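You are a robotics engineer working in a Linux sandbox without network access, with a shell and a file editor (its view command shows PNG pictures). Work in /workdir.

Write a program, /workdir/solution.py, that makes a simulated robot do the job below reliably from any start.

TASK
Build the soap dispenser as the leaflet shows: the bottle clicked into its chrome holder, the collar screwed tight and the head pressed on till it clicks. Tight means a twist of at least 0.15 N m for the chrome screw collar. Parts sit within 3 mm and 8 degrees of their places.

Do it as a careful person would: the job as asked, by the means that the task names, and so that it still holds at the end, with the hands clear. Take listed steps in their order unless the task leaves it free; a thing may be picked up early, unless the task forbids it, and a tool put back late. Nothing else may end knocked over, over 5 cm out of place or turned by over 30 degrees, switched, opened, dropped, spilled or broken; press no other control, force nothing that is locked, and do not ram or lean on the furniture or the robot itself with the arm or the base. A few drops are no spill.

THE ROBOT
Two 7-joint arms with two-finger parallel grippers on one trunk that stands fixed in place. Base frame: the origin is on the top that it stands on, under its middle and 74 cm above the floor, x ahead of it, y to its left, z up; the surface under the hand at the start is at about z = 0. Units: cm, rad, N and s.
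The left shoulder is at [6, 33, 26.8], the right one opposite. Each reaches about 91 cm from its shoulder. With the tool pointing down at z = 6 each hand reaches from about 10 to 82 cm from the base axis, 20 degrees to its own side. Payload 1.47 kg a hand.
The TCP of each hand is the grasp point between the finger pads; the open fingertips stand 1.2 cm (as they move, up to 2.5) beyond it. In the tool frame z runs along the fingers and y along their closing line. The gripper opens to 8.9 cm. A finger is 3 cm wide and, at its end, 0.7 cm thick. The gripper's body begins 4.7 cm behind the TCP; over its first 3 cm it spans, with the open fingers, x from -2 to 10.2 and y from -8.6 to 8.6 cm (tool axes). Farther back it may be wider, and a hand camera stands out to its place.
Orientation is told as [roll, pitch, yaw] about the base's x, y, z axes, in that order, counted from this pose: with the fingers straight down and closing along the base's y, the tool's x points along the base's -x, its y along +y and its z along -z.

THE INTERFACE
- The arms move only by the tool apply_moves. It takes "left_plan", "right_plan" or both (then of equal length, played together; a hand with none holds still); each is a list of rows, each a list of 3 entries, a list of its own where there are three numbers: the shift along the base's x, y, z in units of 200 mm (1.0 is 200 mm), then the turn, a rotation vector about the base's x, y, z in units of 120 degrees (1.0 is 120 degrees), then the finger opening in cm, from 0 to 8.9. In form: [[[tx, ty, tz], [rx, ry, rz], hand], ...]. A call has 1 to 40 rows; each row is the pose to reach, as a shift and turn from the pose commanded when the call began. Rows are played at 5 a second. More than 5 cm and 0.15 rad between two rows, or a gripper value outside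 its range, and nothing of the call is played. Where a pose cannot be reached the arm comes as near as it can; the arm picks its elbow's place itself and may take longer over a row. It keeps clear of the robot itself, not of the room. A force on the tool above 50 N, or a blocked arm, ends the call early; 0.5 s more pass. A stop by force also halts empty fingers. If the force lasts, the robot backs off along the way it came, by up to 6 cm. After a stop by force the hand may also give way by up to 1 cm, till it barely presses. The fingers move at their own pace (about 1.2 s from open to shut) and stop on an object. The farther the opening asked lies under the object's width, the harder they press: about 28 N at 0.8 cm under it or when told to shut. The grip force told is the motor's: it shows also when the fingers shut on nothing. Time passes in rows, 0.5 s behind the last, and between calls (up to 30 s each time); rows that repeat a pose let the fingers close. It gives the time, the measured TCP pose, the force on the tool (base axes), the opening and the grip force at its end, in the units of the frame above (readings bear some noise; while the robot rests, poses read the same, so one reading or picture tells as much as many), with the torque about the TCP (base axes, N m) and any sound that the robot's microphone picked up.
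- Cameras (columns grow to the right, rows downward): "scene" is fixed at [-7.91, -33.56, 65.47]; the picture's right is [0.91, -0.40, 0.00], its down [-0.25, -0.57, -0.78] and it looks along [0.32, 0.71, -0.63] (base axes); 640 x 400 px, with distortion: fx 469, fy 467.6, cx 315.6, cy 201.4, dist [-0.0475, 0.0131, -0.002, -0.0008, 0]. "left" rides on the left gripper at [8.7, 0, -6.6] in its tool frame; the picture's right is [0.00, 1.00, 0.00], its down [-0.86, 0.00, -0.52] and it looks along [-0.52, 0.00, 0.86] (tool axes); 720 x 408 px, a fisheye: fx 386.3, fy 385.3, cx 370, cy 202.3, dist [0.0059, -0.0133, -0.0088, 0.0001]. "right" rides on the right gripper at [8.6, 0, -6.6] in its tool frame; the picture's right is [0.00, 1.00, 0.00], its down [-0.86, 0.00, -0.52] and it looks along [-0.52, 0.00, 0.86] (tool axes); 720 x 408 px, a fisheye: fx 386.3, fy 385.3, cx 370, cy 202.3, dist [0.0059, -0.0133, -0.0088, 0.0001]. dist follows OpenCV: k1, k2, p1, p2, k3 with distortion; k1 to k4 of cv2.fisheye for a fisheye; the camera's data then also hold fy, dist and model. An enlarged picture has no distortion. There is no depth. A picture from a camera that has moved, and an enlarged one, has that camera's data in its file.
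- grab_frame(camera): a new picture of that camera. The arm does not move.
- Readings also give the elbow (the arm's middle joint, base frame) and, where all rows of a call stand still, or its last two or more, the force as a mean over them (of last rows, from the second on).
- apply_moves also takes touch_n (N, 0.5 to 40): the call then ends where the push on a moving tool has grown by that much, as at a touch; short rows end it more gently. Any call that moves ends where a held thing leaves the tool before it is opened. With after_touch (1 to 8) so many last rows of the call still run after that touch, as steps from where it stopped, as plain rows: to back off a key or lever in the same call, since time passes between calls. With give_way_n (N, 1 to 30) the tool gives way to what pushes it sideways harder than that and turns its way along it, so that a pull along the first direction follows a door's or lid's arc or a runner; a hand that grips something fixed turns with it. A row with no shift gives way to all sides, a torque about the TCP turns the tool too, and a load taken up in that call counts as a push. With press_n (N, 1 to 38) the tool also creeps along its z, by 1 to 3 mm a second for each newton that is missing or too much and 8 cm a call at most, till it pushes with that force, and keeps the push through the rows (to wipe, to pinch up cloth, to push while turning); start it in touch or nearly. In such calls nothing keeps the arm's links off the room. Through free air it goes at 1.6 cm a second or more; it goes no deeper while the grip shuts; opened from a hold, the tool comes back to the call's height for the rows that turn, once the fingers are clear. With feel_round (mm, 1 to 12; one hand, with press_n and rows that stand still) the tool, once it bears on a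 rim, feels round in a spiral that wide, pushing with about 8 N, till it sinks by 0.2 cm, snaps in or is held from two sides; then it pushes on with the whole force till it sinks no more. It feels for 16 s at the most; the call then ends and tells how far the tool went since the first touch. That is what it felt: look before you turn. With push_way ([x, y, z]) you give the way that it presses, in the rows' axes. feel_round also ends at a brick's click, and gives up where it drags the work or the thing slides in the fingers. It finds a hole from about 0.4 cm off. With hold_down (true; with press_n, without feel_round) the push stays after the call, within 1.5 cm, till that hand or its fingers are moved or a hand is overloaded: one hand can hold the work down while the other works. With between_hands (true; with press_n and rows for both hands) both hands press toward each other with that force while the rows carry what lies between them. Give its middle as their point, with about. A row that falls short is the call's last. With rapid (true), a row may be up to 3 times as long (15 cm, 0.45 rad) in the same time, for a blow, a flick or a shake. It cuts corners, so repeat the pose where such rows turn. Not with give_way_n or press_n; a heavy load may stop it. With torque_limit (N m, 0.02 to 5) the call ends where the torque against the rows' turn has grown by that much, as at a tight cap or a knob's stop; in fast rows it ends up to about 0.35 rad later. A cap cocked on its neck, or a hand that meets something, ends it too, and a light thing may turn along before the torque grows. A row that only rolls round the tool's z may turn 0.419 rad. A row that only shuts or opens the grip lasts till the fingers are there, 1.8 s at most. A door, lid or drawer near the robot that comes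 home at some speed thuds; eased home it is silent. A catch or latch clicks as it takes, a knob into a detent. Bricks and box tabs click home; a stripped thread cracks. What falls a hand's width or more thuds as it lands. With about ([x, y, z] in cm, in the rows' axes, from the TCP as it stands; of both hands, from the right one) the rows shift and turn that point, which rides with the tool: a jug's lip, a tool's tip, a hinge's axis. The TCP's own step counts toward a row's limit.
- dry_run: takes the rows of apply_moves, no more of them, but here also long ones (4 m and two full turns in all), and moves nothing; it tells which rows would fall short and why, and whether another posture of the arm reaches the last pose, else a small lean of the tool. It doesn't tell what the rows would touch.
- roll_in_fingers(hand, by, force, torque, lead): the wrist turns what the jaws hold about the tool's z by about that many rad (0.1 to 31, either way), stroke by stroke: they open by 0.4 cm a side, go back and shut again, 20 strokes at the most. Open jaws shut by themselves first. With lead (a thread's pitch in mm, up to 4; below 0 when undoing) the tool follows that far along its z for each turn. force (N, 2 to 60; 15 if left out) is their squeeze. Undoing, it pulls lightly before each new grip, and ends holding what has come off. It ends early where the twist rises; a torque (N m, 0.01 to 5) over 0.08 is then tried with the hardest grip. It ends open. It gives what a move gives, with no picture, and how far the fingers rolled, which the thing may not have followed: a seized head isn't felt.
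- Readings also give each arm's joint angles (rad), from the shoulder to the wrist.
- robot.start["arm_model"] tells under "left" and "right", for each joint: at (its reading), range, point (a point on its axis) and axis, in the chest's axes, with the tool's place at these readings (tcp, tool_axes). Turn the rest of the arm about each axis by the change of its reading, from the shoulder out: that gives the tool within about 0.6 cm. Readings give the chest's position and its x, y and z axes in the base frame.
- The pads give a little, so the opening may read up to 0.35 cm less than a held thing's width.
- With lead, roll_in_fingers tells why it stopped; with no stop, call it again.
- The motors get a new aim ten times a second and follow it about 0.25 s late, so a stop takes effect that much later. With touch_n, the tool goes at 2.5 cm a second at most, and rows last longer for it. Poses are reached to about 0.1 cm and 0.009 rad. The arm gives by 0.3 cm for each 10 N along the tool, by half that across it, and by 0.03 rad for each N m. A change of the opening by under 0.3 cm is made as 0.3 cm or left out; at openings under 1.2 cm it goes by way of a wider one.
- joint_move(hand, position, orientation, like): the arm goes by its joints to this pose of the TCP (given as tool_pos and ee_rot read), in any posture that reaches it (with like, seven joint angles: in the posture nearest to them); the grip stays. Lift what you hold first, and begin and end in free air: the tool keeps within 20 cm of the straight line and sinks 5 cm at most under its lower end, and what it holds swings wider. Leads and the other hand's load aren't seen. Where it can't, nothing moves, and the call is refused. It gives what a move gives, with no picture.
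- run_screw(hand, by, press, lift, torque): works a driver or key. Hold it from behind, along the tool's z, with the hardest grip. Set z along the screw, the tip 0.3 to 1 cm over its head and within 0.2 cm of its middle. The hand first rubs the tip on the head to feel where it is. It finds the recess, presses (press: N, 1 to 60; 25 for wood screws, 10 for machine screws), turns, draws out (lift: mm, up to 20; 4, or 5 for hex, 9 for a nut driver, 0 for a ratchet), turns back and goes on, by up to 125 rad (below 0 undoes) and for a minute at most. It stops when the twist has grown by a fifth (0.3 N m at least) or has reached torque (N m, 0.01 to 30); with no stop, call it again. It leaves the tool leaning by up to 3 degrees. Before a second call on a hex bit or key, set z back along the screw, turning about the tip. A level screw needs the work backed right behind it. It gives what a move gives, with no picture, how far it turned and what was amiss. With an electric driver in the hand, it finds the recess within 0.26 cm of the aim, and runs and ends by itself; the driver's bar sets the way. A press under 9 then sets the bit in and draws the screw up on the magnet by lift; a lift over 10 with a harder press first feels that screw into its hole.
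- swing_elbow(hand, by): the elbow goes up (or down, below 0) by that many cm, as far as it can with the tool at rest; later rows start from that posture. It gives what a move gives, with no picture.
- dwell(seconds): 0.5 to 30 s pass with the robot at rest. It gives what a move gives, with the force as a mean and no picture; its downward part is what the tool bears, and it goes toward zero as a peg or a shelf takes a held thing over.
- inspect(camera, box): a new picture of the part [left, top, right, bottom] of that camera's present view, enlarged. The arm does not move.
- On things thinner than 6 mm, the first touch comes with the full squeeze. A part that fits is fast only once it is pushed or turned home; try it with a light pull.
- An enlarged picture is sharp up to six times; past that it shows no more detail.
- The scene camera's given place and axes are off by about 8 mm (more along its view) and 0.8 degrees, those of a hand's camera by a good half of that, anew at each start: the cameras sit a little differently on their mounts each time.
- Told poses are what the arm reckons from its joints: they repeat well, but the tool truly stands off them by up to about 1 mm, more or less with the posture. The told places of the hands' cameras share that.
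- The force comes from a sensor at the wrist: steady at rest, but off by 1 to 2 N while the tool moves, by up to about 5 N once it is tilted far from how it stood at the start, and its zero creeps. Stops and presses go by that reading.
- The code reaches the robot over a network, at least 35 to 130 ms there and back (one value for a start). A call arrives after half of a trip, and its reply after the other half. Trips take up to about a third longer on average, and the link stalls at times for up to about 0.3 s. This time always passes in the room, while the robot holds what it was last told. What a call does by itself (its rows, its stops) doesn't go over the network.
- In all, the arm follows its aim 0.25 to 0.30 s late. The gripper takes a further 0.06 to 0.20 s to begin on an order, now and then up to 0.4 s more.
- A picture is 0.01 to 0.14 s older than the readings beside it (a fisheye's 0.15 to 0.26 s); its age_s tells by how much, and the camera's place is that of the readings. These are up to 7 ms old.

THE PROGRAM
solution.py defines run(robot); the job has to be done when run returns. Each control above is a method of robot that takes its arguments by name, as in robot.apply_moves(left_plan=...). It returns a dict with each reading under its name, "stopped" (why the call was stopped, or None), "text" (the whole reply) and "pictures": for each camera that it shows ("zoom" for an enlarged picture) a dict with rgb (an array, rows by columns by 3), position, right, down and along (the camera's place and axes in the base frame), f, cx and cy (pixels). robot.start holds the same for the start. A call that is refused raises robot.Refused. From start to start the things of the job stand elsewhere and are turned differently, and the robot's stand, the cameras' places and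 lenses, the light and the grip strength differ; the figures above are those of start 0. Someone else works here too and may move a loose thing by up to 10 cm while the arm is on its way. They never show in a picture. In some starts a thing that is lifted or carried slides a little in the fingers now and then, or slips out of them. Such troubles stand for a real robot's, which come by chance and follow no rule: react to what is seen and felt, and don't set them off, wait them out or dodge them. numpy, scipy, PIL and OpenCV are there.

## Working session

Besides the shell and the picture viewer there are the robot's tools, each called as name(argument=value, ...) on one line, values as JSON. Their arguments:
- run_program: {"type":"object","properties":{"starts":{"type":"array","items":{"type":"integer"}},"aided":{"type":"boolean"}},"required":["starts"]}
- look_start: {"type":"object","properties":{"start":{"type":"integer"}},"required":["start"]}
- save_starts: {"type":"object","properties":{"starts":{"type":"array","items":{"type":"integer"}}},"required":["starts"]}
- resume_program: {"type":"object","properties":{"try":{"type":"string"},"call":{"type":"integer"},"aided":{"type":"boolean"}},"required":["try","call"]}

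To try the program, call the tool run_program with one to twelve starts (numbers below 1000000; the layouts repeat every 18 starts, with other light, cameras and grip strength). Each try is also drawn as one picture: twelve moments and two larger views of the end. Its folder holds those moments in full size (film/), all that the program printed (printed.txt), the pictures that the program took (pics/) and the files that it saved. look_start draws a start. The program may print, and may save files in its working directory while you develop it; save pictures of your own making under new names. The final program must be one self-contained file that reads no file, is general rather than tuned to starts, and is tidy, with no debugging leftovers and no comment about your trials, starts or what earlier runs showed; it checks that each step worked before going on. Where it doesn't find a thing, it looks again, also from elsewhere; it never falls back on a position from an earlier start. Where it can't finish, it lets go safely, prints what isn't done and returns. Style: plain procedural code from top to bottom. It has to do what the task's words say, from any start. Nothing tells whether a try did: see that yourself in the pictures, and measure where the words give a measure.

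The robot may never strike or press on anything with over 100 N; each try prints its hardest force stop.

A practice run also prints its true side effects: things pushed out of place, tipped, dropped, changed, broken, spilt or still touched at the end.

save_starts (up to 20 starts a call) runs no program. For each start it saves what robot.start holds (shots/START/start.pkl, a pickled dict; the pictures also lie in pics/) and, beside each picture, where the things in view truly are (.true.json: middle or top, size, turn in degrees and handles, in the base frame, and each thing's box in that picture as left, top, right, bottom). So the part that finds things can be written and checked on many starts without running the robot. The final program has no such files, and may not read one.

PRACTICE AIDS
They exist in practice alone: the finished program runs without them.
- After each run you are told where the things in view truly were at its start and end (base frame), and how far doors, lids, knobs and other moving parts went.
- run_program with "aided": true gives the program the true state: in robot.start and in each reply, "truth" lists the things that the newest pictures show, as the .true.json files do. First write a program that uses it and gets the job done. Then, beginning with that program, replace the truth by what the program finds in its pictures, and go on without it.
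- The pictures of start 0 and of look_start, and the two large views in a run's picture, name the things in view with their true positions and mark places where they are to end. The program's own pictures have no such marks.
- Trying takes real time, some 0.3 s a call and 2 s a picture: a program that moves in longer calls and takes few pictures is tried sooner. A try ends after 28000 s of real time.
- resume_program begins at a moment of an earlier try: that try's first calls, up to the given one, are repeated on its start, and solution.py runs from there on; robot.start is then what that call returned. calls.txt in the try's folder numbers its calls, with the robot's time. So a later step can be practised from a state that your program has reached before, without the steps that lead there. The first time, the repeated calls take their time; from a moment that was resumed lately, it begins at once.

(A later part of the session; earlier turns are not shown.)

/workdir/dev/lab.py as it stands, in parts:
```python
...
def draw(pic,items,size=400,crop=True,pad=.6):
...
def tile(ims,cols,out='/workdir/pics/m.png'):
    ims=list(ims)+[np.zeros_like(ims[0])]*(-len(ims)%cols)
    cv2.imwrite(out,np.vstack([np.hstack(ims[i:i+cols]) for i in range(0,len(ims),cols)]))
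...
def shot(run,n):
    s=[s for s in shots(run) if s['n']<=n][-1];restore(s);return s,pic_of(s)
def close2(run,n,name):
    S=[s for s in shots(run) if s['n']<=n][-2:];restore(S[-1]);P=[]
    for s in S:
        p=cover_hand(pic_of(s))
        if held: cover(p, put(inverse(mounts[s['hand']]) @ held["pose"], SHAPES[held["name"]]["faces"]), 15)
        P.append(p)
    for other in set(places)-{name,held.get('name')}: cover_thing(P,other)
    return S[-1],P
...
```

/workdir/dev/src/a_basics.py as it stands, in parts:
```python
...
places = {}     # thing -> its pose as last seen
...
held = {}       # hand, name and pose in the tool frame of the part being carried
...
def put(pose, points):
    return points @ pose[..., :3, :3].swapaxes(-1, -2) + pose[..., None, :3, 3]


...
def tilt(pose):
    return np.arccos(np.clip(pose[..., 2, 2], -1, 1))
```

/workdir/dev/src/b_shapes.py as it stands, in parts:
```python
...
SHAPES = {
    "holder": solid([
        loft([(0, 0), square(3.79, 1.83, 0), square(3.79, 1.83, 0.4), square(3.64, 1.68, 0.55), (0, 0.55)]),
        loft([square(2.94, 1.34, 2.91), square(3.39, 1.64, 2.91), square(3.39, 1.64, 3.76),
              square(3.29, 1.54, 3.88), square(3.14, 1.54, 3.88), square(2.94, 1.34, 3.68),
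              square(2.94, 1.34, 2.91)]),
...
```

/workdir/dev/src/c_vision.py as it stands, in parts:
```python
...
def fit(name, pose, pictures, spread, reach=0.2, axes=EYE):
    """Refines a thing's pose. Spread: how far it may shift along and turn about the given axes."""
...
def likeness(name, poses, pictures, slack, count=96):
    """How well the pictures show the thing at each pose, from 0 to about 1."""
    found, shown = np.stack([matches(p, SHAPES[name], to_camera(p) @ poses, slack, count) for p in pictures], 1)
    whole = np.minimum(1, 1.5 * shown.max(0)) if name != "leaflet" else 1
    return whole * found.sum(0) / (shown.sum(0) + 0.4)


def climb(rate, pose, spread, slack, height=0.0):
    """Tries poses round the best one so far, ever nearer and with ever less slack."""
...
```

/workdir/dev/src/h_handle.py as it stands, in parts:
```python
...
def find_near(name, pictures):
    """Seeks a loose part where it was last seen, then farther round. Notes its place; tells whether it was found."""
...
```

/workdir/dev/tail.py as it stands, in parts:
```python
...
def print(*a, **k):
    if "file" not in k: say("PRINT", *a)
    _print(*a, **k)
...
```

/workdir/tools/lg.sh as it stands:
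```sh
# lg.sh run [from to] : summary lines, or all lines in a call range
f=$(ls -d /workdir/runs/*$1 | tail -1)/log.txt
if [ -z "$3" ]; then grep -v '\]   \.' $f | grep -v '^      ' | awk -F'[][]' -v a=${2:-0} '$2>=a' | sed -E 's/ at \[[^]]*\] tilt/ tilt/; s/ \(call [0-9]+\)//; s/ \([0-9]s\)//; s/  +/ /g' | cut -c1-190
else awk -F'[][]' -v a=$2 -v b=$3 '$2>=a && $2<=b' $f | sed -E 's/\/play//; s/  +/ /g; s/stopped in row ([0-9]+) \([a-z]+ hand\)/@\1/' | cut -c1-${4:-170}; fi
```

run_program(starts=[130,131,132,133,134,135,136,137,138,139,140])

```text
start 130: the program ran to its end; ended at 950 s after 774 calls; force stops 0; side effects: none; picture: runs/050_start130/film.png
truly, at the start (base frame, cm): blue neck seal middle [35.9, -28.2, 0.5], turned 27.0 degrees; white pump chamber middle [19.0, -30.0, 1.0], turned -124.0 degrees; steel valve ball middle [19.9, -41.4, 2.5], turned -100.0 degrees; steel pump spring middle [21.8, -14.9, 1.3], turned 75.0 degrees; green pump piston middle [23.9, -45.0, 4.2], turned -100.0 degrees; frosted square bottle middle [14.3, 1.9, 2.9], turned -70.0 degrees; chrome screw collar middle [15.2, -16.4, 1.7], turned 111.0 degrees; chrome pump head middle [38.6, -20.3, 1.4], turned -161.0 degrees; leaflet middle [55.3, -13.9, 13.3], turned -84.0 degrees; wash bag middle [43.5, 29.1, 6.3], turned -6.0 degrees; wash bag middle [43.4, -76.8, 6.3], turned 6.0 degrees; pump parts board middle [21.0, -48.7, 4.4], turned -100.0 degrees
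truly, at the end (base frame, cm): blue neck seal middle [24.9, -24.0, 11.8], turned 42.0 degrees; white pump chamber middle [25.0, -24.0, 7.0], turned -163.0 degrees; steel pump spring middle [24.9, -24.0, 9.8], turned 52.0 degrees; green pump piston middle [25.0, -24.0, 14.0], turned -69.0 degrees; frosted square bottle middle [25.0, -24.0, 6.2], turned 90.0 degrees; chrome screw collar middle [25.0, -24.0, 12.0], turned 110.0 degrees; chrome pump head middle [23.3, -24.0, 17.7], turned -90.0 degrees; pump parts board middle [21.0, -48.8, 4.4], turned -100.0 degrees
The dispenser is built.

start 131: the program ran to its end; ended at 839 s after 697 calls; force stops 0; side effects: none; picture: runs/050_start131/film.png
truly, at the start (base frame, cm): blue neck seal middle [37.1, 13.6, 0.5], turned -9.0 degrees; white pump chamber middle [26.4, 3.2, 1.3], turned -42.0 degrees; steel valve ball middle [17.9, -1.0, 2.5], turned -94.0 degrees; steel pump spring middle [26.5, 11.0, 1.3], turned 81.0 degrees; green pump piston middle [22.3, -4.2, 4.2], turned -94.0 degrees; frosted square bottle middle [29.2, 21.5, 2.9], turned 145.0 degrees; chrome screw collar middle [20.7, 32.2, 1.7], turned 86.0 degrees; chrome pump head middle [7.7, -23.0, 1.4], turned 70.0 degrees; leaflet middle [53.3, 13.8, 13.3], turned -85.0 degrees; wash bag middle [38.5, 64.1, 6.3], turned -6.0 degrees; pump parts board middle [19.8, -8.2, 4.4], turned -94.0 degrees
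truly, at the end (base frame, cm): blue neck seal middle [19.9, 10.9, 11.8], turned -39.0 degrees; white pump chamber middle [19.9, 11.0, 7.0], turned -82.0 degrees; steel valve ball middle [19.9, 11.0, 8.7], turned -82.0 degrees; steel pump spring middle [19.9, 10.9, 9.8], turned 10.0 degrees; green pump piston middle [19.9, 11.0, 14.0], turned -79.0 degrees; frosted square bottle middle [19.9, 11.0, 6.2], turned 0.0 degrees; chrome screw collar middle [19.9, 11.0, 12.0], turned 100.0 degrees; chrome pump head middle [18.2, 10.9, 17.7], turned -90.0 degrees; wash bag middle [38.4, -41.8, 6.3], turned 6.0 degrees
The dispenser is built.

start 132: the program ran to its end; ended at 881 s after 700 calls; force stops 0; side effects: none; picture: runs/050_start132/film.png
truly, at the start (base frame, cm): blue neck seal middle [28.2, -0.1, 0.5], turned -139.0 degrees; white pump chamber middle [41.0, -41.1, 1.0], turned -145.0 degrees; steel valve ball middle [17.4, -21.7, 2.5], turned -83.0 degrees; steel pump spring middle [27.0, -46.1, 1.3], turned 43.0 degrees; green pump piston middle [22.3, -24.0, 4.2], turned -83.0 degrees; frosted square bottle middle [12.4, 10.8, 2.9], turned -42.0 degrees; chrome screw collar middle [27.2, 8.2, 1.7], turned -31.0 degrees; chrome pump head middle [12.6, -2.3, 1.4], turned -66.0 degrees; leaflet middle [50.5, -1.6, 13.3], turned -90.0 degrees; wash bag middle [38.4, -61.8, 6.3], turned 6.0 degrees; pump parts board middle [20.6, -28.4, 4.4], turned -83.0 degrees
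truly, at the end (base frame, cm): blue neck seal middle [20.0, -9.0, 11.8], turned -155.0 degrees; white pump chamber middle [20.0, -9.0, 7.0], turned -140.0 degrees; steel valve ball middle [20.0, -9.0, 8.7], turned -136.0 degrees; steel pump spring middle [20.0, -9.0, 9.8], turned 100.0 degrees; green pump piston middle [20.0, -9.0, 14.0], turned -96.0 degrees; frosted square bottle middle [20.0, -9.0, 6.2], turned 0.0 degrees; chrome screw collar middle [20.0, -9.0, 12.0], turned -48.0 degrees; chrome pump head middle [18.3, -8.9, 17.7], turned -92.0 degrees; wash bag middle [38.5, 44.1, 6.3], turned -6.0 degrees; wash bag middle [38.4, -61.8, 6.3], turned 6.0 degrees
The dispenser is built.

start 133: the program ran to its end; ended at 927 s after 788 calls; force stops 0; side effects: none; picture: runs/050_start133/film.png
truly, at the start (base frame, cm): blue neck seal middle [38.4, 14.5, 0.5], turned -30.0 degrees; white pump chamber middle [23.8, 0.7, 1.0], turned 109.0 degrees; steel valve ball middle [10.6, -7.5, 2.5], turned -50.0 degrees; steel pump spring middle [8.0, 4.1, 1.3], turned -145.0 degrees; green pump piston middle [16.0, -6.7, 4.2], turned -50.0 degrees; frosted square bottle middle [31.5, 30.8, 2.9], turned -162.0 degrees; chrome screw collar middle [15.9, 22.0, 1.7], turned 84.0 degrees; chrome pump head middle [28.2, 16.6, 1.4], turned -13.0 degrees; leaflet middle [54.6, 10.8, 13.3], turned -93.0 degrees; wash bag middle [38.5, 64.1, 6.3], turned -6.0 degrees; pump parts board middle [16.9, -11.4, 4.4], turned -50.0 degrees
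truly, at the end (base frame, cm): blue neck seal middle [20.0, 11.0, 11.7], turned -45.0 degrees; white pump chamber middle [20.1, 11.0, 7.0], turned 122.0 degrees; steel valve ball middle [20.1, 11.0, 8.7], turned 5.0 degrees; steel pump spring middle [20.1, 11.0, 9.8], turned 154.0 degrees; green pump piston middle [20.0, 11.0, 14.0], turned -36.0 degrees; frosted square bottle middle [20.0, 11.0, 6.2], turned -1.0 degrees; chrome screw collar middle [20.0, 11.0, 12.0], turned 107.0 degrees; chrome pump head middle [18.3, 11.0, 17.7], turned -91.0 degrees; wash bag middle [38.4, -41.8, 6.3], turned 6.0 degrees
The dispenser is built.

start 134: the program ran to its end; ended at 746 s after 672 calls; force stops 0; side effects: none; picture: runs/050_start134/film.png
truly, at the start (base frame, cm): blue neck seal middle [44.1, 52.1, 0.5], turned 139.0 degrees; white pump chamber middle [19.7, 5.4, 1.0], turned -92.0 degrees; steel valve ball middle [38.6, 19.7, 2.5], turned -95.0 degrees; steel pump spring middle [13.4, 21.5, 1.3], turned 176.0 degrees; green pump piston middle [42.9, 16.6, 4.2], turned -95.0 degrees; frosted square bottle middle [33.7, 35.0, 2.9], turned 59.0 degrees; chrome screw collar middle [46.7, 33.1, 1.7], turned -178.0 degrees; chrome pump head middle [46.7, -10.3, 1.4], turned -4.0 degrees; pump parts board middle [40.4, 12.6, 4.4], turned -95.0 degrees; leaflet middle [63.6, 22.7, 13.3], turned -96.0 degrees; wash bag middle [48.5, 74.1, 6.3], turned -6.0 degrees
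truly, at the end (base frame, cm): blue neck seal middle [30.0, 21.0, 11.8], turned 76.0 degrees; white pump chamber middle [30.0, 21.0, 7.0], turned -146.0 degrees; steel valve ball middle [30.0, 21.0, 8.7], turned -104.0 degrees; steel pump spring middle [29.9, 21.1, 9.8], turned -133.0 degrees; green pump piston middle [30.0, 21.0, 14.0], turned -85.0 degrees; frosted square bottle middle [30.0, 21.0, 6.2], turned -94.0 degrees; chrome screw collar middle [30.0, 21.0, 12.0], turned 143.0 degrees; chrome pump head middle [28.3, 21.0, 17.7], turned -90.0 degrees
The dispenser is built.

start 135: the program ran to its end; ended at 994 s after 924 calls; force stops 0; side effects: none; picture: runs/050_start135/film.png
truly, at the start (base frame, cm): blue neck seal middle [14.2, 56.7, 0.5], turned -112.0 degrees; white pump chamber middle [17.1, 31.0, 1.0], turned 153.0 degrees; steel valve ball middle [20.3, 10.5, 2.5], turned -123.0 degrees; steel pump spring middle [19.5, 3.5, 2.1], turned -19.0 degrees; green pump piston middle [22.6, 5.6, 4.2], turned -123.0 degrees; frosted square bottle middle [30.2, 36.0, 2.9], turned -97.0 degrees; chrome screw collar middle [43.3, 52.3, 1.7], turned -100.0 degrees; chrome pump head middle [12.4, 20.2, 1.4], turned 45.0 degrees; leaflet middle [54.1, 15.4, 13.3], turned -86.0 degrees; wash bag middle [43.4, -26.8, 6.3], turned 6.0 degrees; pump parts board middle [18.5, 3.3, 4.4], turned -123.0 degrees; wash bag middle [43.5, 79.1, 6.3], turned -6.0 degrees
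truly, at the end (base frame, cm): blue neck seal middle [25.0, 26.0, 11.8], turned 169.0 degrees; white pump chamber middle [25.0, 26.0, 7.0], turned -66.0 degrees; steel valve ball middle [25.0, 26.0, 8.7], turned -165.0 degrees; steel pump spring middle [25.0, 26.1, 9.8], turned -54.0 degrees; green pump piston middle [25.0, 26.0, 14.0], turned -126.0 degrees; frosted square bottle middle [25.0, 26.0, 6.2], turned -94.0 degrees; chrome screw collar middle [25.0, 26.0, 12.0], turned -152.0 degrees; chrome pump head middle [23.3, 26.0, 17.7], turned -90.0 degrees
The dispenser is built.

start 136: the program ran to its end; ended at 833 s after 730 calls; force stops 0; side effects: none; picture: runs/050_start136/film.png
truly, at the start (base frame, cm): blue neck seal middle [27.5, -8.0, 0.5], turned -19.0 degrees; white pump chamber middle [17.5, -37.8, 1.0], turned 165.0 degrees; steel valve ball middle [28.6, -31.3, 2.5], turned -95.0 degrees; steel pump spring middle [16.4, -18.7, 1.3], turned -139.0 degrees; green pump piston middle [32.9, -34.5, 4.2], turned -95.0 degrees; frosted square bottle middle [38.2, 12.0, 2.9], turned 57.0 degrees; chrome screw collar middle [24.4, 12.5, 1.7], turned -99.0 degrees; chrome pump head middle [42.1, -49.2, 1.4], turned 94.0 degrees; wash bag middle [48.4, -71.8, 6.3], turned 6.0 degrees; pump parts board middle [30.3, -38.5, 4.4], turned -95.0 degrees; leaflet middle [62.4, -32.0, 13.3], turned -99.0 degrees; wash bag middle [48.5, 34.1, 6.3], turned -6.0 degrees
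truly, at the end (base frame, cm): blue neck seal middle [30.0, -19.1, 11.8], turned -38.0 degrees; white pump chamber middle [29.9, -19.1, 7.0], turned 178.0 degrees; steel valve ball middle [29.9, -19.1, 8.7], turned -20.0 degrees; green pump piston middle [30.0, -19.0, 14.0], turned -86.0 degrees; frosted square bottle middle [30.0, -19.1, 6.2], turned 87.0 degrees; chrome screw collar middle [30.0, -19.1, 12.0], turned -138.0 degrees; chrome pump head middle [28.2, -19.1, 17.6], turned -88.0 degrees; pump parts board middle [30.3, -38.5, 4.4], turned -95.0 degrees
The dispenser is built.

start 137: the program ran to its end; ended at 1013 s after 804 calls; force stops 0; side effects: none; picture: runs/050_start137/film.png
truly, at the start (base frame, cm): blue neck seal middle [21.4, 2.4, 0.5], turned -105.0 degrees; white pump chamber middle [30.4, -20.2, 0.9], turned -156.0 degrees; steel valve ball middle [20.2, -23.3, 2.5], turned -92.0 degrees; steel pump spring middle [5.1, -17.7, 1.3], turned -22.0 degrees; green pump piston middle [24.7, -26.3, 4.2], turned -92.0 degrees; frosted square bottle middle [10.7, -6.4, 2.9], turned -119.0 degrees; chrome screw collar middle [27.7, 10.5, 1.7], turned 28.0 degrees; chrome pump head middle [18.8, -15.6, 1.4], turned 85.0 degrees; leaflet middle [53.4, -3.3, 13.3], turned -93.0 degrees; wash bag middle [38.4, -61.8, 6.3], turned 6.0 degrees; pump parts board middle [22.4, -30.4, 4.4], turned -92.0 degrees
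truly, at the end (base frame, cm): blue neck seal middle [20.0, -9.0, 11.7], turned -110.0 degrees; white pump chamber middle [19.9, -9.0, 7.0], turned 4.0 degrees; steel valve ball middle [19.9, -9.0, 8.7], turned -143.0 degrees; green pump piston middle [20.0, -9.0, 14.0], turned -77.0 degrees; frosted square bottle middle [20.0, -9.0, 6.2], turned 86.0 degrees; chrome screw collar middle [20.0, -9.0, 12.0], turned 15.0 degrees; chrome pump head middle [18.3, -9.0, 17.7], turned -91.0 degrees; wash bag middle [38.5, 44.1, 6.3], turned -6.0 degrees; wash bag middle [38.4, -61.8, 6.3], turned 6.0 degrees
Mishap: the hand has stopped short of the head
The dispenser is built.

start 138: the program ran to its end; ended at 1510 s after 1786 calls; force stops 0; side effects: none; picture: runs/050_start138/film.png
truly, at the start (base frame, cm): blue neck seal middle [9.8, 18.1, 0.5], turned -52.0 degrees; white pump chamber middle [31.2, -23.3, 1.0], turned -23.0 degrees; steel valve ball middle [16.2, -25.0, 2.5], turned -92.0 degrees; steel pump spring middle [19.8, -8.8, 1.8], turned 120.0 degrees; green pump piston middle [20.8, -27.9, 4.2], turned -92.0 degrees; frosted square bottle middle [14.8, 6.4, 2.9], turned 70.0 degrees; chrome screw collar middle [28.1, 12.8, 1.7], turned 114.0 degrees; chrome pump head middle [10.6, -8.5, 1.4], turned 130.0 degrees; leaflet middle [53.9, -19.0, 13.3], turned -84.0 degrees; pump parts board middle [18.4, -32.1, 4.4], turned -92.0 degrees; wash bag middle [38.4, -61.8, 6.3], turned 6.0 degrees
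truly, at the end (base frame, cm): white pump chamber middle [20.0, -9.0, 7.0], turned -78.0 degrees; steel pump spring middle [20.0, -9.0, 9.8], turned 74.0 degrees; green pump piston middle [20.0, -9.1, 14.0], turned -138.0 degrees; frosted square bottle middle [20.0, -9.0, 6.2], turned 0.0 degrees; chrome screw collar middle [20.0, -9.0, 12.0], turned 89.0 degrees; chrome pump head middle [27.2, 16.7, 1.4], turned 137.0 degrees; wash bag middle [38.5, 44.1, 6.3], turned -6.0 degrees; wash bag middle [38.4, -61.8, 6.3], turned 6.0 degrees
Mishap: the head is not on the dispenser
Mishap: no hand can get at the head
Mishap: no hand can get at the head
Mishap: no hand can get at the head
Mishap: no hand can get at the head
Mishap: no hand can get at the head
Mishap: no hand can get at the head
Mishap: no hand can get at the head
Mishap: no hand can get at the head
Mishap: no hand can get at the head
Not done: head

start 139: the program ran to its end; ended at 797 s after 654 calls; force stops 0; side effects: none; picture: runs/050_start139/film.png
truly, at the start (base frame, cm): blue neck seal middle [45.0, -19.1, 0.5], turned 166.0 degrees; white pump chamber middle [40.9, -53.8, 1.0], turned 88.0 degrees; steel valve ball middle [29.6, -32.0, 2.5], turned -90.0 degrees; steel pump spring middle [15.5, -16.1, 1.3], turned 60.0 degrees; green pump piston middle [34.2, -34.8, 4.2], turned -90.0 degrees; frosted square bottle middle [43.9, -32.4, 2.9], turned -80.0 degrees; chrome screw collar middle [37.5, 12.3, 1.7], turned 46.0 degrees; chrome pump head middle [20.0, -35.8, 1.4], turned -1.0 degrees; leaflet middle [63.2, -11.5, 13.3], turned -86.0 degrees; wash bag middle [48.4, -71.8, 6.3], turned 6.0 degrees; pump parts board middle [32.0, -39.0, 4.4], turned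 -90.0 degrees; wash bag middle [48.5, 34.1, 6.3], turned -6.0 degrees
truly, at the end (base frame, cm): blue neck seal middle [30.0, -18.9, 11.8], turned -180.0 degrees; white pump chamber middle [30.0, -18.9, 7.0], turned -20.0 degrees; steel valve ball middle [30.0, -18.9, 8.7], turned 167.0 degrees; green pump piston middle [30.0, -18.9, 14.0], turned -47.0 degrees; frosted square bottle middle [30.0, -18.9, 6.2], turned 90.0 degrees; chrome screw collar middle [30.0, -18.9, 12.0], turned -1.0 degrees; chrome pump head middle [28.3, -18.9, 17.7], turned -90.0 degrees; pump parts board middle [32.0, -39.0, 4.4], turned -90.0 degrees
The dispenser is built.

start 140: the program ran to its end; ended at 894 s after 734 calls; force stops 0; side effects: none; picture: runs/050_start140/film.png
truly, at the start (base frame, cm): blue neck seal middle [23.5, 15.3, 0.5], turned -152.0 degrees; white pump chamber middle [25.1, -21.5, 1.8], turned 24.0 degrees; steel valve ball middle [18.8, -13.2, 2.5], turned -57.0 degrees; steel pump spring middle [36.1, 12.9, 1.3], turned 99.0 degrees; green pump piston middle [24.1, -13.1, 4.2], turned -57.0 degrees; frosted square bottle middle [21.0, 24.0, 2.9], turned -23.0 degrees; chrome screw collar middle [31.0, 36.3, 1.7], turned -125.0 degrees; chrome pump head middle [40.0, 19.3, 1.4], turned 9.0 degrees; leaflet middle [58.0, 5.2, 13.3], turned -86.0 degrees; pump parts board middle [24.6, -17.8, 4.4], turned -57.0 degrees; wash bag middle [43.5, 59.1, 6.3], turned -6.0 degrees
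truly, at the end (base frame, cm): blue neck seal middle [24.9, 5.9, 11.8], turned -154.0 degrees; white pump chamber middle [24.9, 6.0, 7.0], turned -61.0 degrees; steel valve ball middle [24.9, 6.0, 8.7], turned -156.0 degrees; steel pump spring middle [24.9, 5.9, 9.8], turned 89.0 degrees; green pump piston middle [25.0, 5.9, 14.0], turned -47.0 degrees; frosted square bottle middle [25.0, 5.9, 6.2], turned -2.0 degrees; chrome screw collar middle [25.0, 5.9, 12.0], turned 167.0 degrees; chrome pump head middle [23.3, 6.0, 17.7], turned -90.0 degrees; wash bag middle [43.4, -46.8, 6.3], turned 6.0 degrees; wash bag middle [43.5, 59.1, 6.3], turned -6.0 degrees
The dispenser is built.
```

```bash
cd /workdir; n=$(grep "collar DONE" runs/050_start138/log.txt | sed -E 's/^\[([0-9]+)\].*/\1/'); bash tools/lg.sh 050_start138 $n | head -70
```

```text
[673] see_on_dispenser score [0.22 0.39] collar tilt 0.7
[673] build_in ===== collar DONE t=801.5 real=1438 clicks 1 pops 2 (10s)
[685] plan_grasp head goalz 16.9 left pitch 0 width 3.12 merit 1.97 at [ 9.02 -9.93 3.99] way [0. 0. 8.] (31s)
[692] find_near score 0.43 head tilt 0.0
[697] close_in head False last score [0.43]
[709] plan_grasp head goalz 16.9 left pitch 0 width 3.12 merit 1.91 at [ 9.04 -9.8 3.99] way [0. 0. 8.] (32s)
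[715] find_near score 0.27 head tilt 0.0
[715] close_in head False last score [0.27]
[727] plan_grasp head goalz 16.9 right pitch -20 width 3.12 merit 1.75 at [11.71 1.86 3.69] way [0. 0. 8.] (24s)
[735] find_near score 0.40 head tilt 0.0
[740] close_in head True last score [0.4]
[742] note_load in tool [-0.25 -0.03 2.55] head tilt 0.0
[745] nozzle_turn -8.0 yaw 118.7
[745] measure_load scores [0.03 0.02] in tool [-0.25 -0.03 2.55] head tilt 0.3
[753] aim score [0.27] spot [19.99 -9.07 0. ] collar tilt 0.0
[754] nozzle_turn 0.0 yaw -90.3
[754] measure_load scores [0.05 0.03] in tool [-0.25 -0.03 2.55] head tilt 0.2
[818] lower head False bottom [20.31 -9.04 17.4 ]
[820] nozzle_turn 0.0 yaw -90.2
[820] measure_load scores [0.01 0.06] in tool [-0.25 -0.04 2.54] head tilt 0.1
[827] aim score [0.27] spot [20. -8.99 0. ] collar tilt 0.0
[828] nozzle_turn 0.0 yaw -90.1
[828] measure_load scores [0.02 0.04] in tool [-0.25 -0.04 2.54] head tilt 0.2
[853] lower head True bottom [20.25 -8.75 16.46]
[884] PRINT Mishap: the head is not on the dispenser
[905] press_on top 12.79 clicks 1 pops 4
[928] survey 
[929] plan_grasp head goalz 16.9 NONE
[937] find_near score 0.44 head tilt 180.0
[940] plan_grasp head goalz 16.9 NONE
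[940] plan_grasp head goalz 0.1 NONE
[1032] plan_grasp head goalz 0.9 NONE (12s)
[1032] PRINT Mishap: no hand can get at the head
[1032] plan_grasp head goalz 16.9 NONE
[1040] find_near score 0.44 head tilt 180.0
[1043] plan_grasp head goalz 16.9 NONE
[1043] plan_grasp head goalz 0.1 NONE
[1123] plan_grasp head goalz 0.9 NONE (11s)
[1123] PRINT Mishap: no hand can get at the head
[1123] plan_grasp head goalz 16.9 NONE
[1131] find_near score 0.44 head tilt 180.0
[1134] plan_grasp head goalz 16.9 NONE
[1134] plan_grasp head goalz 0.1 NONE
[1220] plan_grasp head goalz 0.9 NONE (12s)
[1220] PRINT Mishap: no hand can get at the head
[1220] plan_grasp head goalz 16.9 NONE
[1228] find_near score 0.46 head tilt 180.0
[1231] plan_grasp head goalz 16.9 NONE
[1231] plan_grasp head goalz 0.1 NONE
[1317] plan_grasp head goalz 0.9 NONE (12s)
[1317] PRINT Mishap: no hand can get at the head
[1317] plan_grasp head goalz 16.9 NONE
[1325] find_near score 0.46 head tilt 180.0
[1328] plan_grasp head goalz 16.9 NONE
[1328] plan_grasp head goalz 0.1 NONE
[1408] plan_grasp head goalz 0.9 NONE (11s)
[1408] PRINT Mishap: no hand can get at the head
[1408] plan_grasp head goalz 16.9 NONE
[1416] find_near score 0.38 head tilt 180.0
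[1419] plan_grasp head goalz 16.9 NONE
[1419] plan_grasp head goalz 0.1 NONE
[1501] plan_grasp head goalz 0.9 NONE (11s)
[1501] PRINT Mishap: no hand can get at the head
[1501] plan_grasp head goalz 16.9 NONE
[1509] find_near score 0.40 head tilt 180.0
[1512] plan_grasp head goalz 16.9 NONE
[1512] plan_grasp head goalz 0.1 NONE
[1602] plan_grasp head goalz 0.9 NONE (12s)
[1602] PRINT Mishap: no hand can get at the head
[1602] plan_grasp head goalz 16.9 NONE
```

View /workdir/runs/050_start138/film.png

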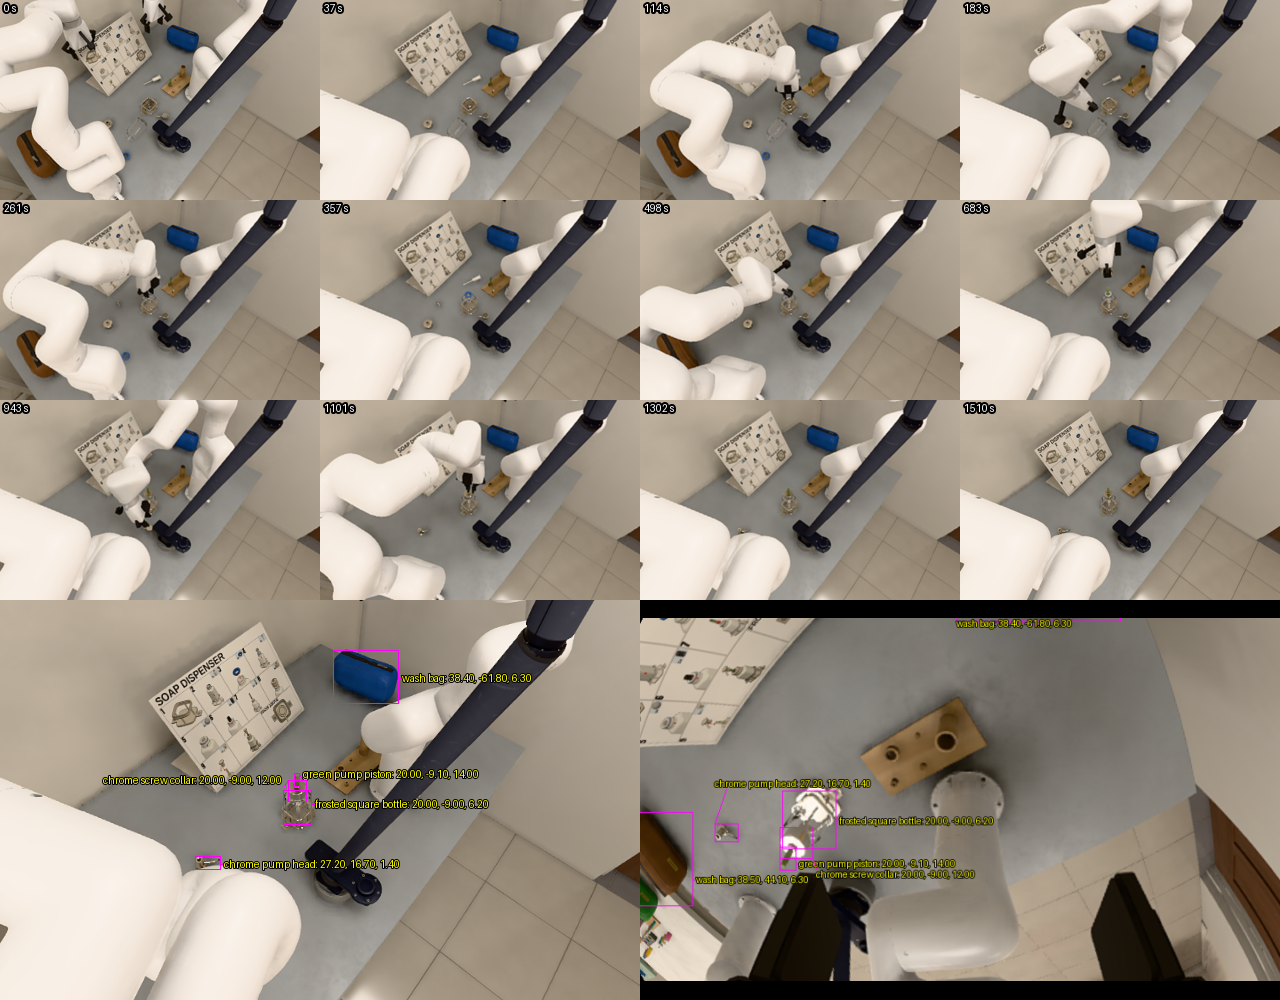

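```bash
cd /workdir; bash tools/lg.sh 050_start138 735 756; cat > /tmp/h1.py <<'E'
exec(open('/workdir/dev/lab.py').read())
ims=[]
for n in (740,742,745,754,820,828):
    s,p=shot('050_start138',n)
    T=s['tool']@held['pose'] if held else places['head']
    ims.append(draw(p,[(SHAPES['head'],T)],420,pad=.9))
tile(ims,3)
E
python /tmp/h1.py
```

```text
[735] find_near score 0.40 head at [11.95 2.05 1.4 ] tilt 0.0 (2s)
[736] . glide/move r [11.67, 1.47, 11.66] F [0.7, 0.0, 0.5] Mz 0.0 o 4.1 0.1 
[737] . close_in/move r [11.65, 1.52, 5.91] F [1.1, 0.3, 0.5] Mz 0.0 o 4.1 0.0 {'touch_n': 5} 
[738] . close_in/move r [11.59, 1.4, 4.43] F [1.1, -0.1, 0.7] Mz -0.01 o 4.1 0.0 {'touch_n': 5} 
[739] . close_in/move r [11.64, 1.48, 3.72] F [0.9, -0.2, 0.7] Mz -0.01 o 4.1 0.1 {'touch_n': 5} 
[740] close_in head True last score [0.4] (3s)
[741] . pick_up/grip r [11.63, 1.54, 3.71] F [0.8, -0.4, 1.1] Mz -0.01 o 3.02 28.0 
[742] note_load in tool [-0.25 -0.03 2.55] head at [11.91 2.14 1.39] tilt 0.0 (0s)
[743] . pick_up/move r [11.63, 1.5, 7.71] F [0.8, 0.0, 0.2] Mz 0.0 o 3.02 27.9 {'touch_n': 10} 
[744] . glide/move r [11.63, 1.55, 11.68] F [0.9, -0.3, 0.6] Mz -0.01 o 3.02 28.2 
[745] nozzle_turn -8.0 yaw 118.7 (0s)
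[745] measure_load scores [0.03 0.02] in tool [-0.25 -0.03 2.55] head at [12.03 1.95 9.36] tilt 0.3 (0s)
[747] . carry/travel/swing r [14.88, -3.66, 30.02] F [-0.1, -0.2, 0.0] Mz 0.0 o 3.02 28.3 
[748] . carry/travel/swing r [18.83, -8.95, 25.08] F [-1.2, -0.3, 0.0] Mz 0.02 o 3.02 27.8 
[751] . glide/move r [20.84, -12.95, 25.04] F [-1.3, -0.4, 0.1] Mz 0.02 o 3.02 27.9 
[753] . glide/move r [18.8, -8.93, 25.14] F [-1.4, -0.4, 0.0] Mz 0.01 o 3.02 27.5 
[753] aim score [0.27] spot [19.99 -9.07 0. ] collar at [19.99 -9.07 12. ] tilt 0.0 (1s)
[754] nozzle_turn 0.0 yaw -90.3 (0s)
[754] measure_load scores [0.05 0.03] in tool [-0.25 -0.03 2.55] head at [18.25 -9.1 22.82] tilt 0.2 (0s)
[755] . lower/move r [19.01, -8.27, 22.65] F [-1.3, -0.4, 0.1] Mz 0.01 o 3.02 28.0 {'touch_n': 4} 
[756] . lower/move r [19.03, -8.28, 21.63] F [-1.3, -0.4, 0.2] Mz 0.02 o 3.02 27.4 {'touch_n': 4} 
```

View /workdir/pics/m.png

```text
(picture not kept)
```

```bash
cd /workdir; cat > /tmp/h2.py <<'E'
exec(open('/workdir/dev/lab.py').read())
ims=[]
for n in (692,715,735):
    s,P=close2('050_start138',n,'head')
    ok=find_near('head',P);T=places['head']
    print(n,ok,T[:3,3],np.degrees(tilt(T)),likeness('head',T[None],P,.08))
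    rate=lambda a,b:likeness('head',a,P,b)
    sp=[.3,.3,.2,.15,.15,.1]
    T2=fit('head',climb(rate,T,sp,.4,1.4),P,sp)
    print('   free',T2[:3,3],np.degrees(tilt(T2)),T2[2,:3],likeness('head',T2[None],P,.08),put(T2,SHAPES['head']['points'])[:,2].min(),put(T2,SHAPES['nozzle']['points'])[:,2].min())
    ims+=[draw(P[1],[(SHAPES['head'],t)],320,pad=.9) for t in (T,T2)]+[draw(P[0],[(SHAPES['head'],t)],320,pad=.9) for t in (T,T2)]
tile(ims,4)
E
python /tmp/h2.py;  bash tools/lg.sh 050_start138 686 734 | grep -v "\. dry"; cat dev/src/c_vision.py | sed -n 95,216p
```

```text
692 True [ 9.255 -9.497 -0.   ] 8.537736462515939e-07 [0.407]
   free [ 9.749 -9.637 -0.4  ] 8.913280912523323 [-0.152 -0.028  0.988] [0.458] -0.5301807504220711 0.573007586584808
715 True [10.858  1.303 -0.   ] 0.0 [0.295]
   free [10.155  0.737  0.18 ] 14.029902138719764 [0.115 0.213 0.97 ] [0.514] -0.023731619389049996 0.03227763980306478
735 True [10.648  1.057  0.   ] 0.0 [0.376]
   free [10.077  0.688  0.202] 13.96350969280305 [0.002 0.241 0.97 ] [0.583] -0.06714974357968145 -0.06714974357968145
[686] . close_in/grip l [25.95, 45.01, 45.02] F [0.6, 0.0, 1.3] Mz 0.0 o 4.1 0.0 
[687] . close_in/travel/swing l [17.85, -3.01, 29.97] F [0.8, -0.2, 1.1] Mz 0.01 o 4.1 0.0 
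[688] . close_in/travel/swing l [8.96, -9.91, 11.97] F [0.8, 0.0, 1.1] Mz 0.0 o 4.1 0.1 
[691] . glide/move l [13.06, -3.89, 12.01] F [0.6, -0.3, 0.9] Mz 0.01 o 4.1 0.1 
[692] find_near score 0.43 head at [10.51 -8.45 1.4 ] tilt 0.0 (2s)
[693] . glide/move l [8.94, -9.83, 11.95] F [0.6, 0.1, 1.2] Mz 0.01 o 4.1 0.1 
[694] . close_in/move l [9.04, -9.8, 6.21] F [0.5, 0.0, 1.3] Mz 0.01 o 4.1 0.0 {'touch_n': 5} 
[695] . close_in/move l [9.06, -9.78, 4.67] F [0.6, -0.2, 1.4] Mz 0.0 o 4.1 0.0 {'touch_n': 5} 
[696] . close_in/move l [9.08, -9.76, 3.97] F [0.5, -0.1, 1.2] Mz 0.01 o 4.1 0.1 {'touch_n': 5} 
[697] close_in head False last score [0.43] (3s)
[698] . glide/move l [9.06, -9.9, 12.08] F [0.8, -0.4, 1.3] Mz 0.01 o 4.1 0.0 
[699] . park/travel/swing l [17.94, -2.92, 30.1] F [0.3, -0.1, 1.0] Mz 0.0 o 4.1 0.1 
[700] . park/travel/swing l [26.06, 44.9, 44.94] F [0.4, -0.4, 1.3] Mz 0.0 o 4.1 0.0 
[709] plan_grasp head goalz 16.9 left pitch 0 width 3.12 merit 1.91 at [ 9.04 -9.8 3.99] way [0. 0. 8.] (32s)
[710] . close_in/travel/swing l [17.96, -2.89, 30.01] F [0.7, -0.1, 1.2] Mz 0.01 o 4.1 0.1 
[711] . close_in/travel/swing l [9.08, -9.76, 12.0] F [0.6, -0.3, 1.0] Mz 0.01 o 4.1 0.1 
[714] . glide/move l [13.08, -3.75, 12.02] F [0.6, -0.1, 1.0] Mz 0.01 o 4.1 0.0 
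[715] find_near score 0.27 head at [11.9 2.5 1.4] tilt 0.0 (3s)
[715] close_in head False last score [0.27] (4s)
[717] . glide/move l [13.04, -3.81, 29.91] F [0.8, -0.1, 1.0] Mz 0.01 o 4.1 0.0 
[718] . park/travel/swing l [25.96, 45.03, 44.99] F [0.8, -0.2, 0.9] Mz 0.01 o 4.1 0.0 
[727] plan_grasp head goalz 16.9 right pitch -20 width 3.12 merit 1.75 at [11.71 1.86 3.69] way [0. 0. 8.] (24s)
[728] . close_in/grip r [25.99, -45.04, 45.05] F [-0.1, -0.1, 0.3] Mz 0.0 o 4.1 0.0 
[729] . close_in/travel/swing r [11.62, 1.84, 29.99] F [0.9, -0.1, 0.7] Mz -0.01 o 4.1 0.0 
[731] . glide/move r [11.79, 1.9, 11.68] F [1.0, -0.3, 0.9] Mz -0.02 o 4.1 0.0 
[734] . glide/move r [9.75, 5.89, 11.69] F [1.0, -0.2, 0.7] Mz -0.02 o 4.1 0.0 
    steps = np.arange(-int(reach) - 1, int(reach) + 2)
    lines = np.float32(spot[:, None] + steps[:, None] * normal[:, None])
    dx, dy = (cv2.remap(picture[key], lines, None, cv2.INTER_LINEAR) / GAIN for key in ("dx", "dy"))
    nx, ny = normal.T[..., None, None]
    across, askew = length(dx * nx + dy * ny), length(dy * nx - dx * ny)[:, 1:-1]
    before, here, after = across[:, :-2], across[:, 1:-1], across[:, 2:]
    weight = ((here >= before) & (here > after) & (here > 2 * askew)) * here ** 2 / (here ** 2 + 0.012 ** 2)
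    best = np.arange(len(index)), (weight * here ** 0.3 * np.exp(-1.5 * (steps[1:-1] / reach) ** 2)).argmax(1)
    between = 0.5 * (before - after)[best] / ((before - 2 * here + after)[best] - 1e-9)
    return points, normal / reach, (steps[best[1] + 1] + between.clip(-0.5, 0.5)) / reach, weight[best]


def adjust(sightings, spread, reaches):
    """The change that best lays shapes on their edges; sightings(change) lists (picture, shape, pose)."""
    change, prior = np.zeros(len(spread)), 1 / (np.square(spread) + 1e-12)
    for reach in reaches:
        normal_matrix, pull = np.diag(prior), -prior * change
        varied = [sightings(change + 1e-4 * step) for step in np.eye(len(change))]
        for k, (picture, shape, pose) in enumerate(sightings(change)):
            points, normal, offset, weight = edge_offsets(picture, shape, pose, reach)
            moved = put(np.array([other[k][2] for other in varied]) @ inverse(pose), points)
            slope = ((pixels(picture, moved) - pixels(picture, points)) * normal).sum(2) / 1e-4
            weight = weight / (1 + (offset / 0.4) ** 2)
            normal_matrix += slope * weight @ slope.T
            pull += slope @ (weight * offset)
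        change = change + np.linalg.solve(normal_matrix, pull)
    return change


def fit(name, pose, pictures, spread, reach=0.2, axes=EYE):
    """Refines a thing's pose. Spread: how far it may shift along and turn about the given axes."""
    shape, local = SHAPES[name], inverse(axes) @ pose
    cameras = [to_camera(picture) @ axes for picture in pictures]

    def sightings(change):
        moved = nudged(local, change, shape["height"] / 2)
        return [(picture, shape, camera @ moved) for picture, camera in zip(pictures, cameras)]

    return axes @ nudged(local, adjust(sightings, spread, np.geomspace(reach, 0.04, 8)), shape["height"] / 2)


def sketches(shape, eyes):
    """For each eye, the indices of 96 of the shape's edge points that are visible from about there."""
    rays = eyes - shape["height"] / 2 * UP
    keys = np.c_[3 * unit(rays), np.log(length(rays))].round() @ [1, 8, 64, 512]
    keys, first, which = np.unique(keys, return_index=True, return_inverse=True)
    for key, eye in zip(keys, eyes[first]):
        if key not in shape["sketches"]:
            index = visible_edges(shape, eye)
            index = index[spaced(unit(shape["points"][index] - eye) * length(eye), 0.2)]
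            shape["sketches"][key] = np.resize(random.permutation(index), 96)
    return np.array([shape["sketches"][key] for key in keys])[which]


def matches(picture, shape, poses, slack, count=96):
    """For poses in the camera's frame: the share of the shape that lies along edges, and the share in view."""
    found, shown = np.zeros((2, len(poses)))
    middle = put(poses, shape["height"] / 2 * UP[None])[:, 0]
    framed = np.nonzero(abs(pixels(picture, middle) / picture["gap"].shape[::-1] - 0.5).max(1) < 0.75)[0]
    for start in range(0, len(framed), 2000):
        some = framed[start:start + 2000]
        pose = np.float32(poses[some])
        index = sketches(shape, inverse(pose)[:, :3, 3])[:, :count]
        points = put(pose, np.float32(shape["points"])[index])
        along = np.float32(shape["tangents"])[index] @ pose[:, :3, :3].swapaxes(1, 2)
        along = along * points[..., 2:] - points * along[..., 2:]
        row, column, seen = in_view(picture, points)
        reach = np.maximum(np.float32(slack * picture["f"]) / points[..., 2], 1.5)
        alike = -np.cos(2 * np.arctan2(along[..., 1], along[..., 0]) - picture["slant"][row, column])
        alike *= picture["weight"][row, column]
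        found[some] = (seen * alike * np.exp(-np.square(picture["gap"][row, column] / reach))).mean(1)
        shown[some] = seen.mean(1)
    return found, shown


def likeness(name, poses, pictures, slack, count=96):
    """How well the pictures show the thing at each pose, from 0 to about 1."""
    found, shown = np.stack([matches(p, SHAPES[name], to_camera(p) @ poses, slack, count) for p in pictures], 1)
    whole = np.minimum(1, 1.5 * shown.max(0)) if name != "leaflet" else 1
    return whole * found.sum(0) / (shown.sum(0) + 0.4)


def climb(rate, pose, spread, slack, height=0.0):
    """Tries poses round the best one so far, ever nearer and with ever less slack."""
    for scale in np.geomspace(1, 0.15, 6):
        changes = random.normal(size=(120, 6)) * spread * scale
        changes[0] = 0
        tries = nudged(pose, changes, height)
        pose = tries[rate(tries, slack * scale).argmax()]
    return pose


def seek(name, pose, pictures, spread):
    """The score and pose of the thing, within that spread of the given pose."""
    def rate(tries, slack):
        return likeness(name, tries, pictures, slack)

    spread, height = np.array(spread), SHAPES[name]["height"] / 2
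    tries = nudged(pose, random.normal(size=(3000, 6)) * spread, height)
    pose = climb(rate, tries[rate(tries, 0.2).argmax()], spread / 3, 0.2, height)
    pose = fit(name, pose, pictures, spread, 0.1)
    return likeness(name, pose[None], pictures, 0.08)[0], pose


def fit_mount(hand, pictures):
    """Finds how the camera sits on its hand from pictures of the fingers; tells how well they fit."""
    shapes = [finger_shape(picture["opening"]) for picture in pictures]

    def rate(tries, slack):
        return np.mean([matches(p, shape, inverse(tries), slack)[0] for p, shape in zip(pictures, shapes)], 0)

    def sightings(change):
        return [(p, shape, inverse(nudged(rough, change))) for p, shape in zip(pictures, shapes)]

    tries = shifted(CAMERA_MOUNT, random.normal(size=(4000, 3)) * 0.55)
    tries = tries[np.argsort(-rate(tries, 0.2))[:5]]
    tries = np.array([climb(rate, one, [0.15] * 3 + [0] * 3, 0.2) for one in tries])
    rough = tries[rate(tries, 0.05).argmax()]
    mounts[hand] = nudged(rough, adjust(sightings, [0.5] * 3 + [0.02] * 3, np.geomspace(0.12, 0.02, 10)))
    return rate(mounts[hand][None], 0.03)[0]
```

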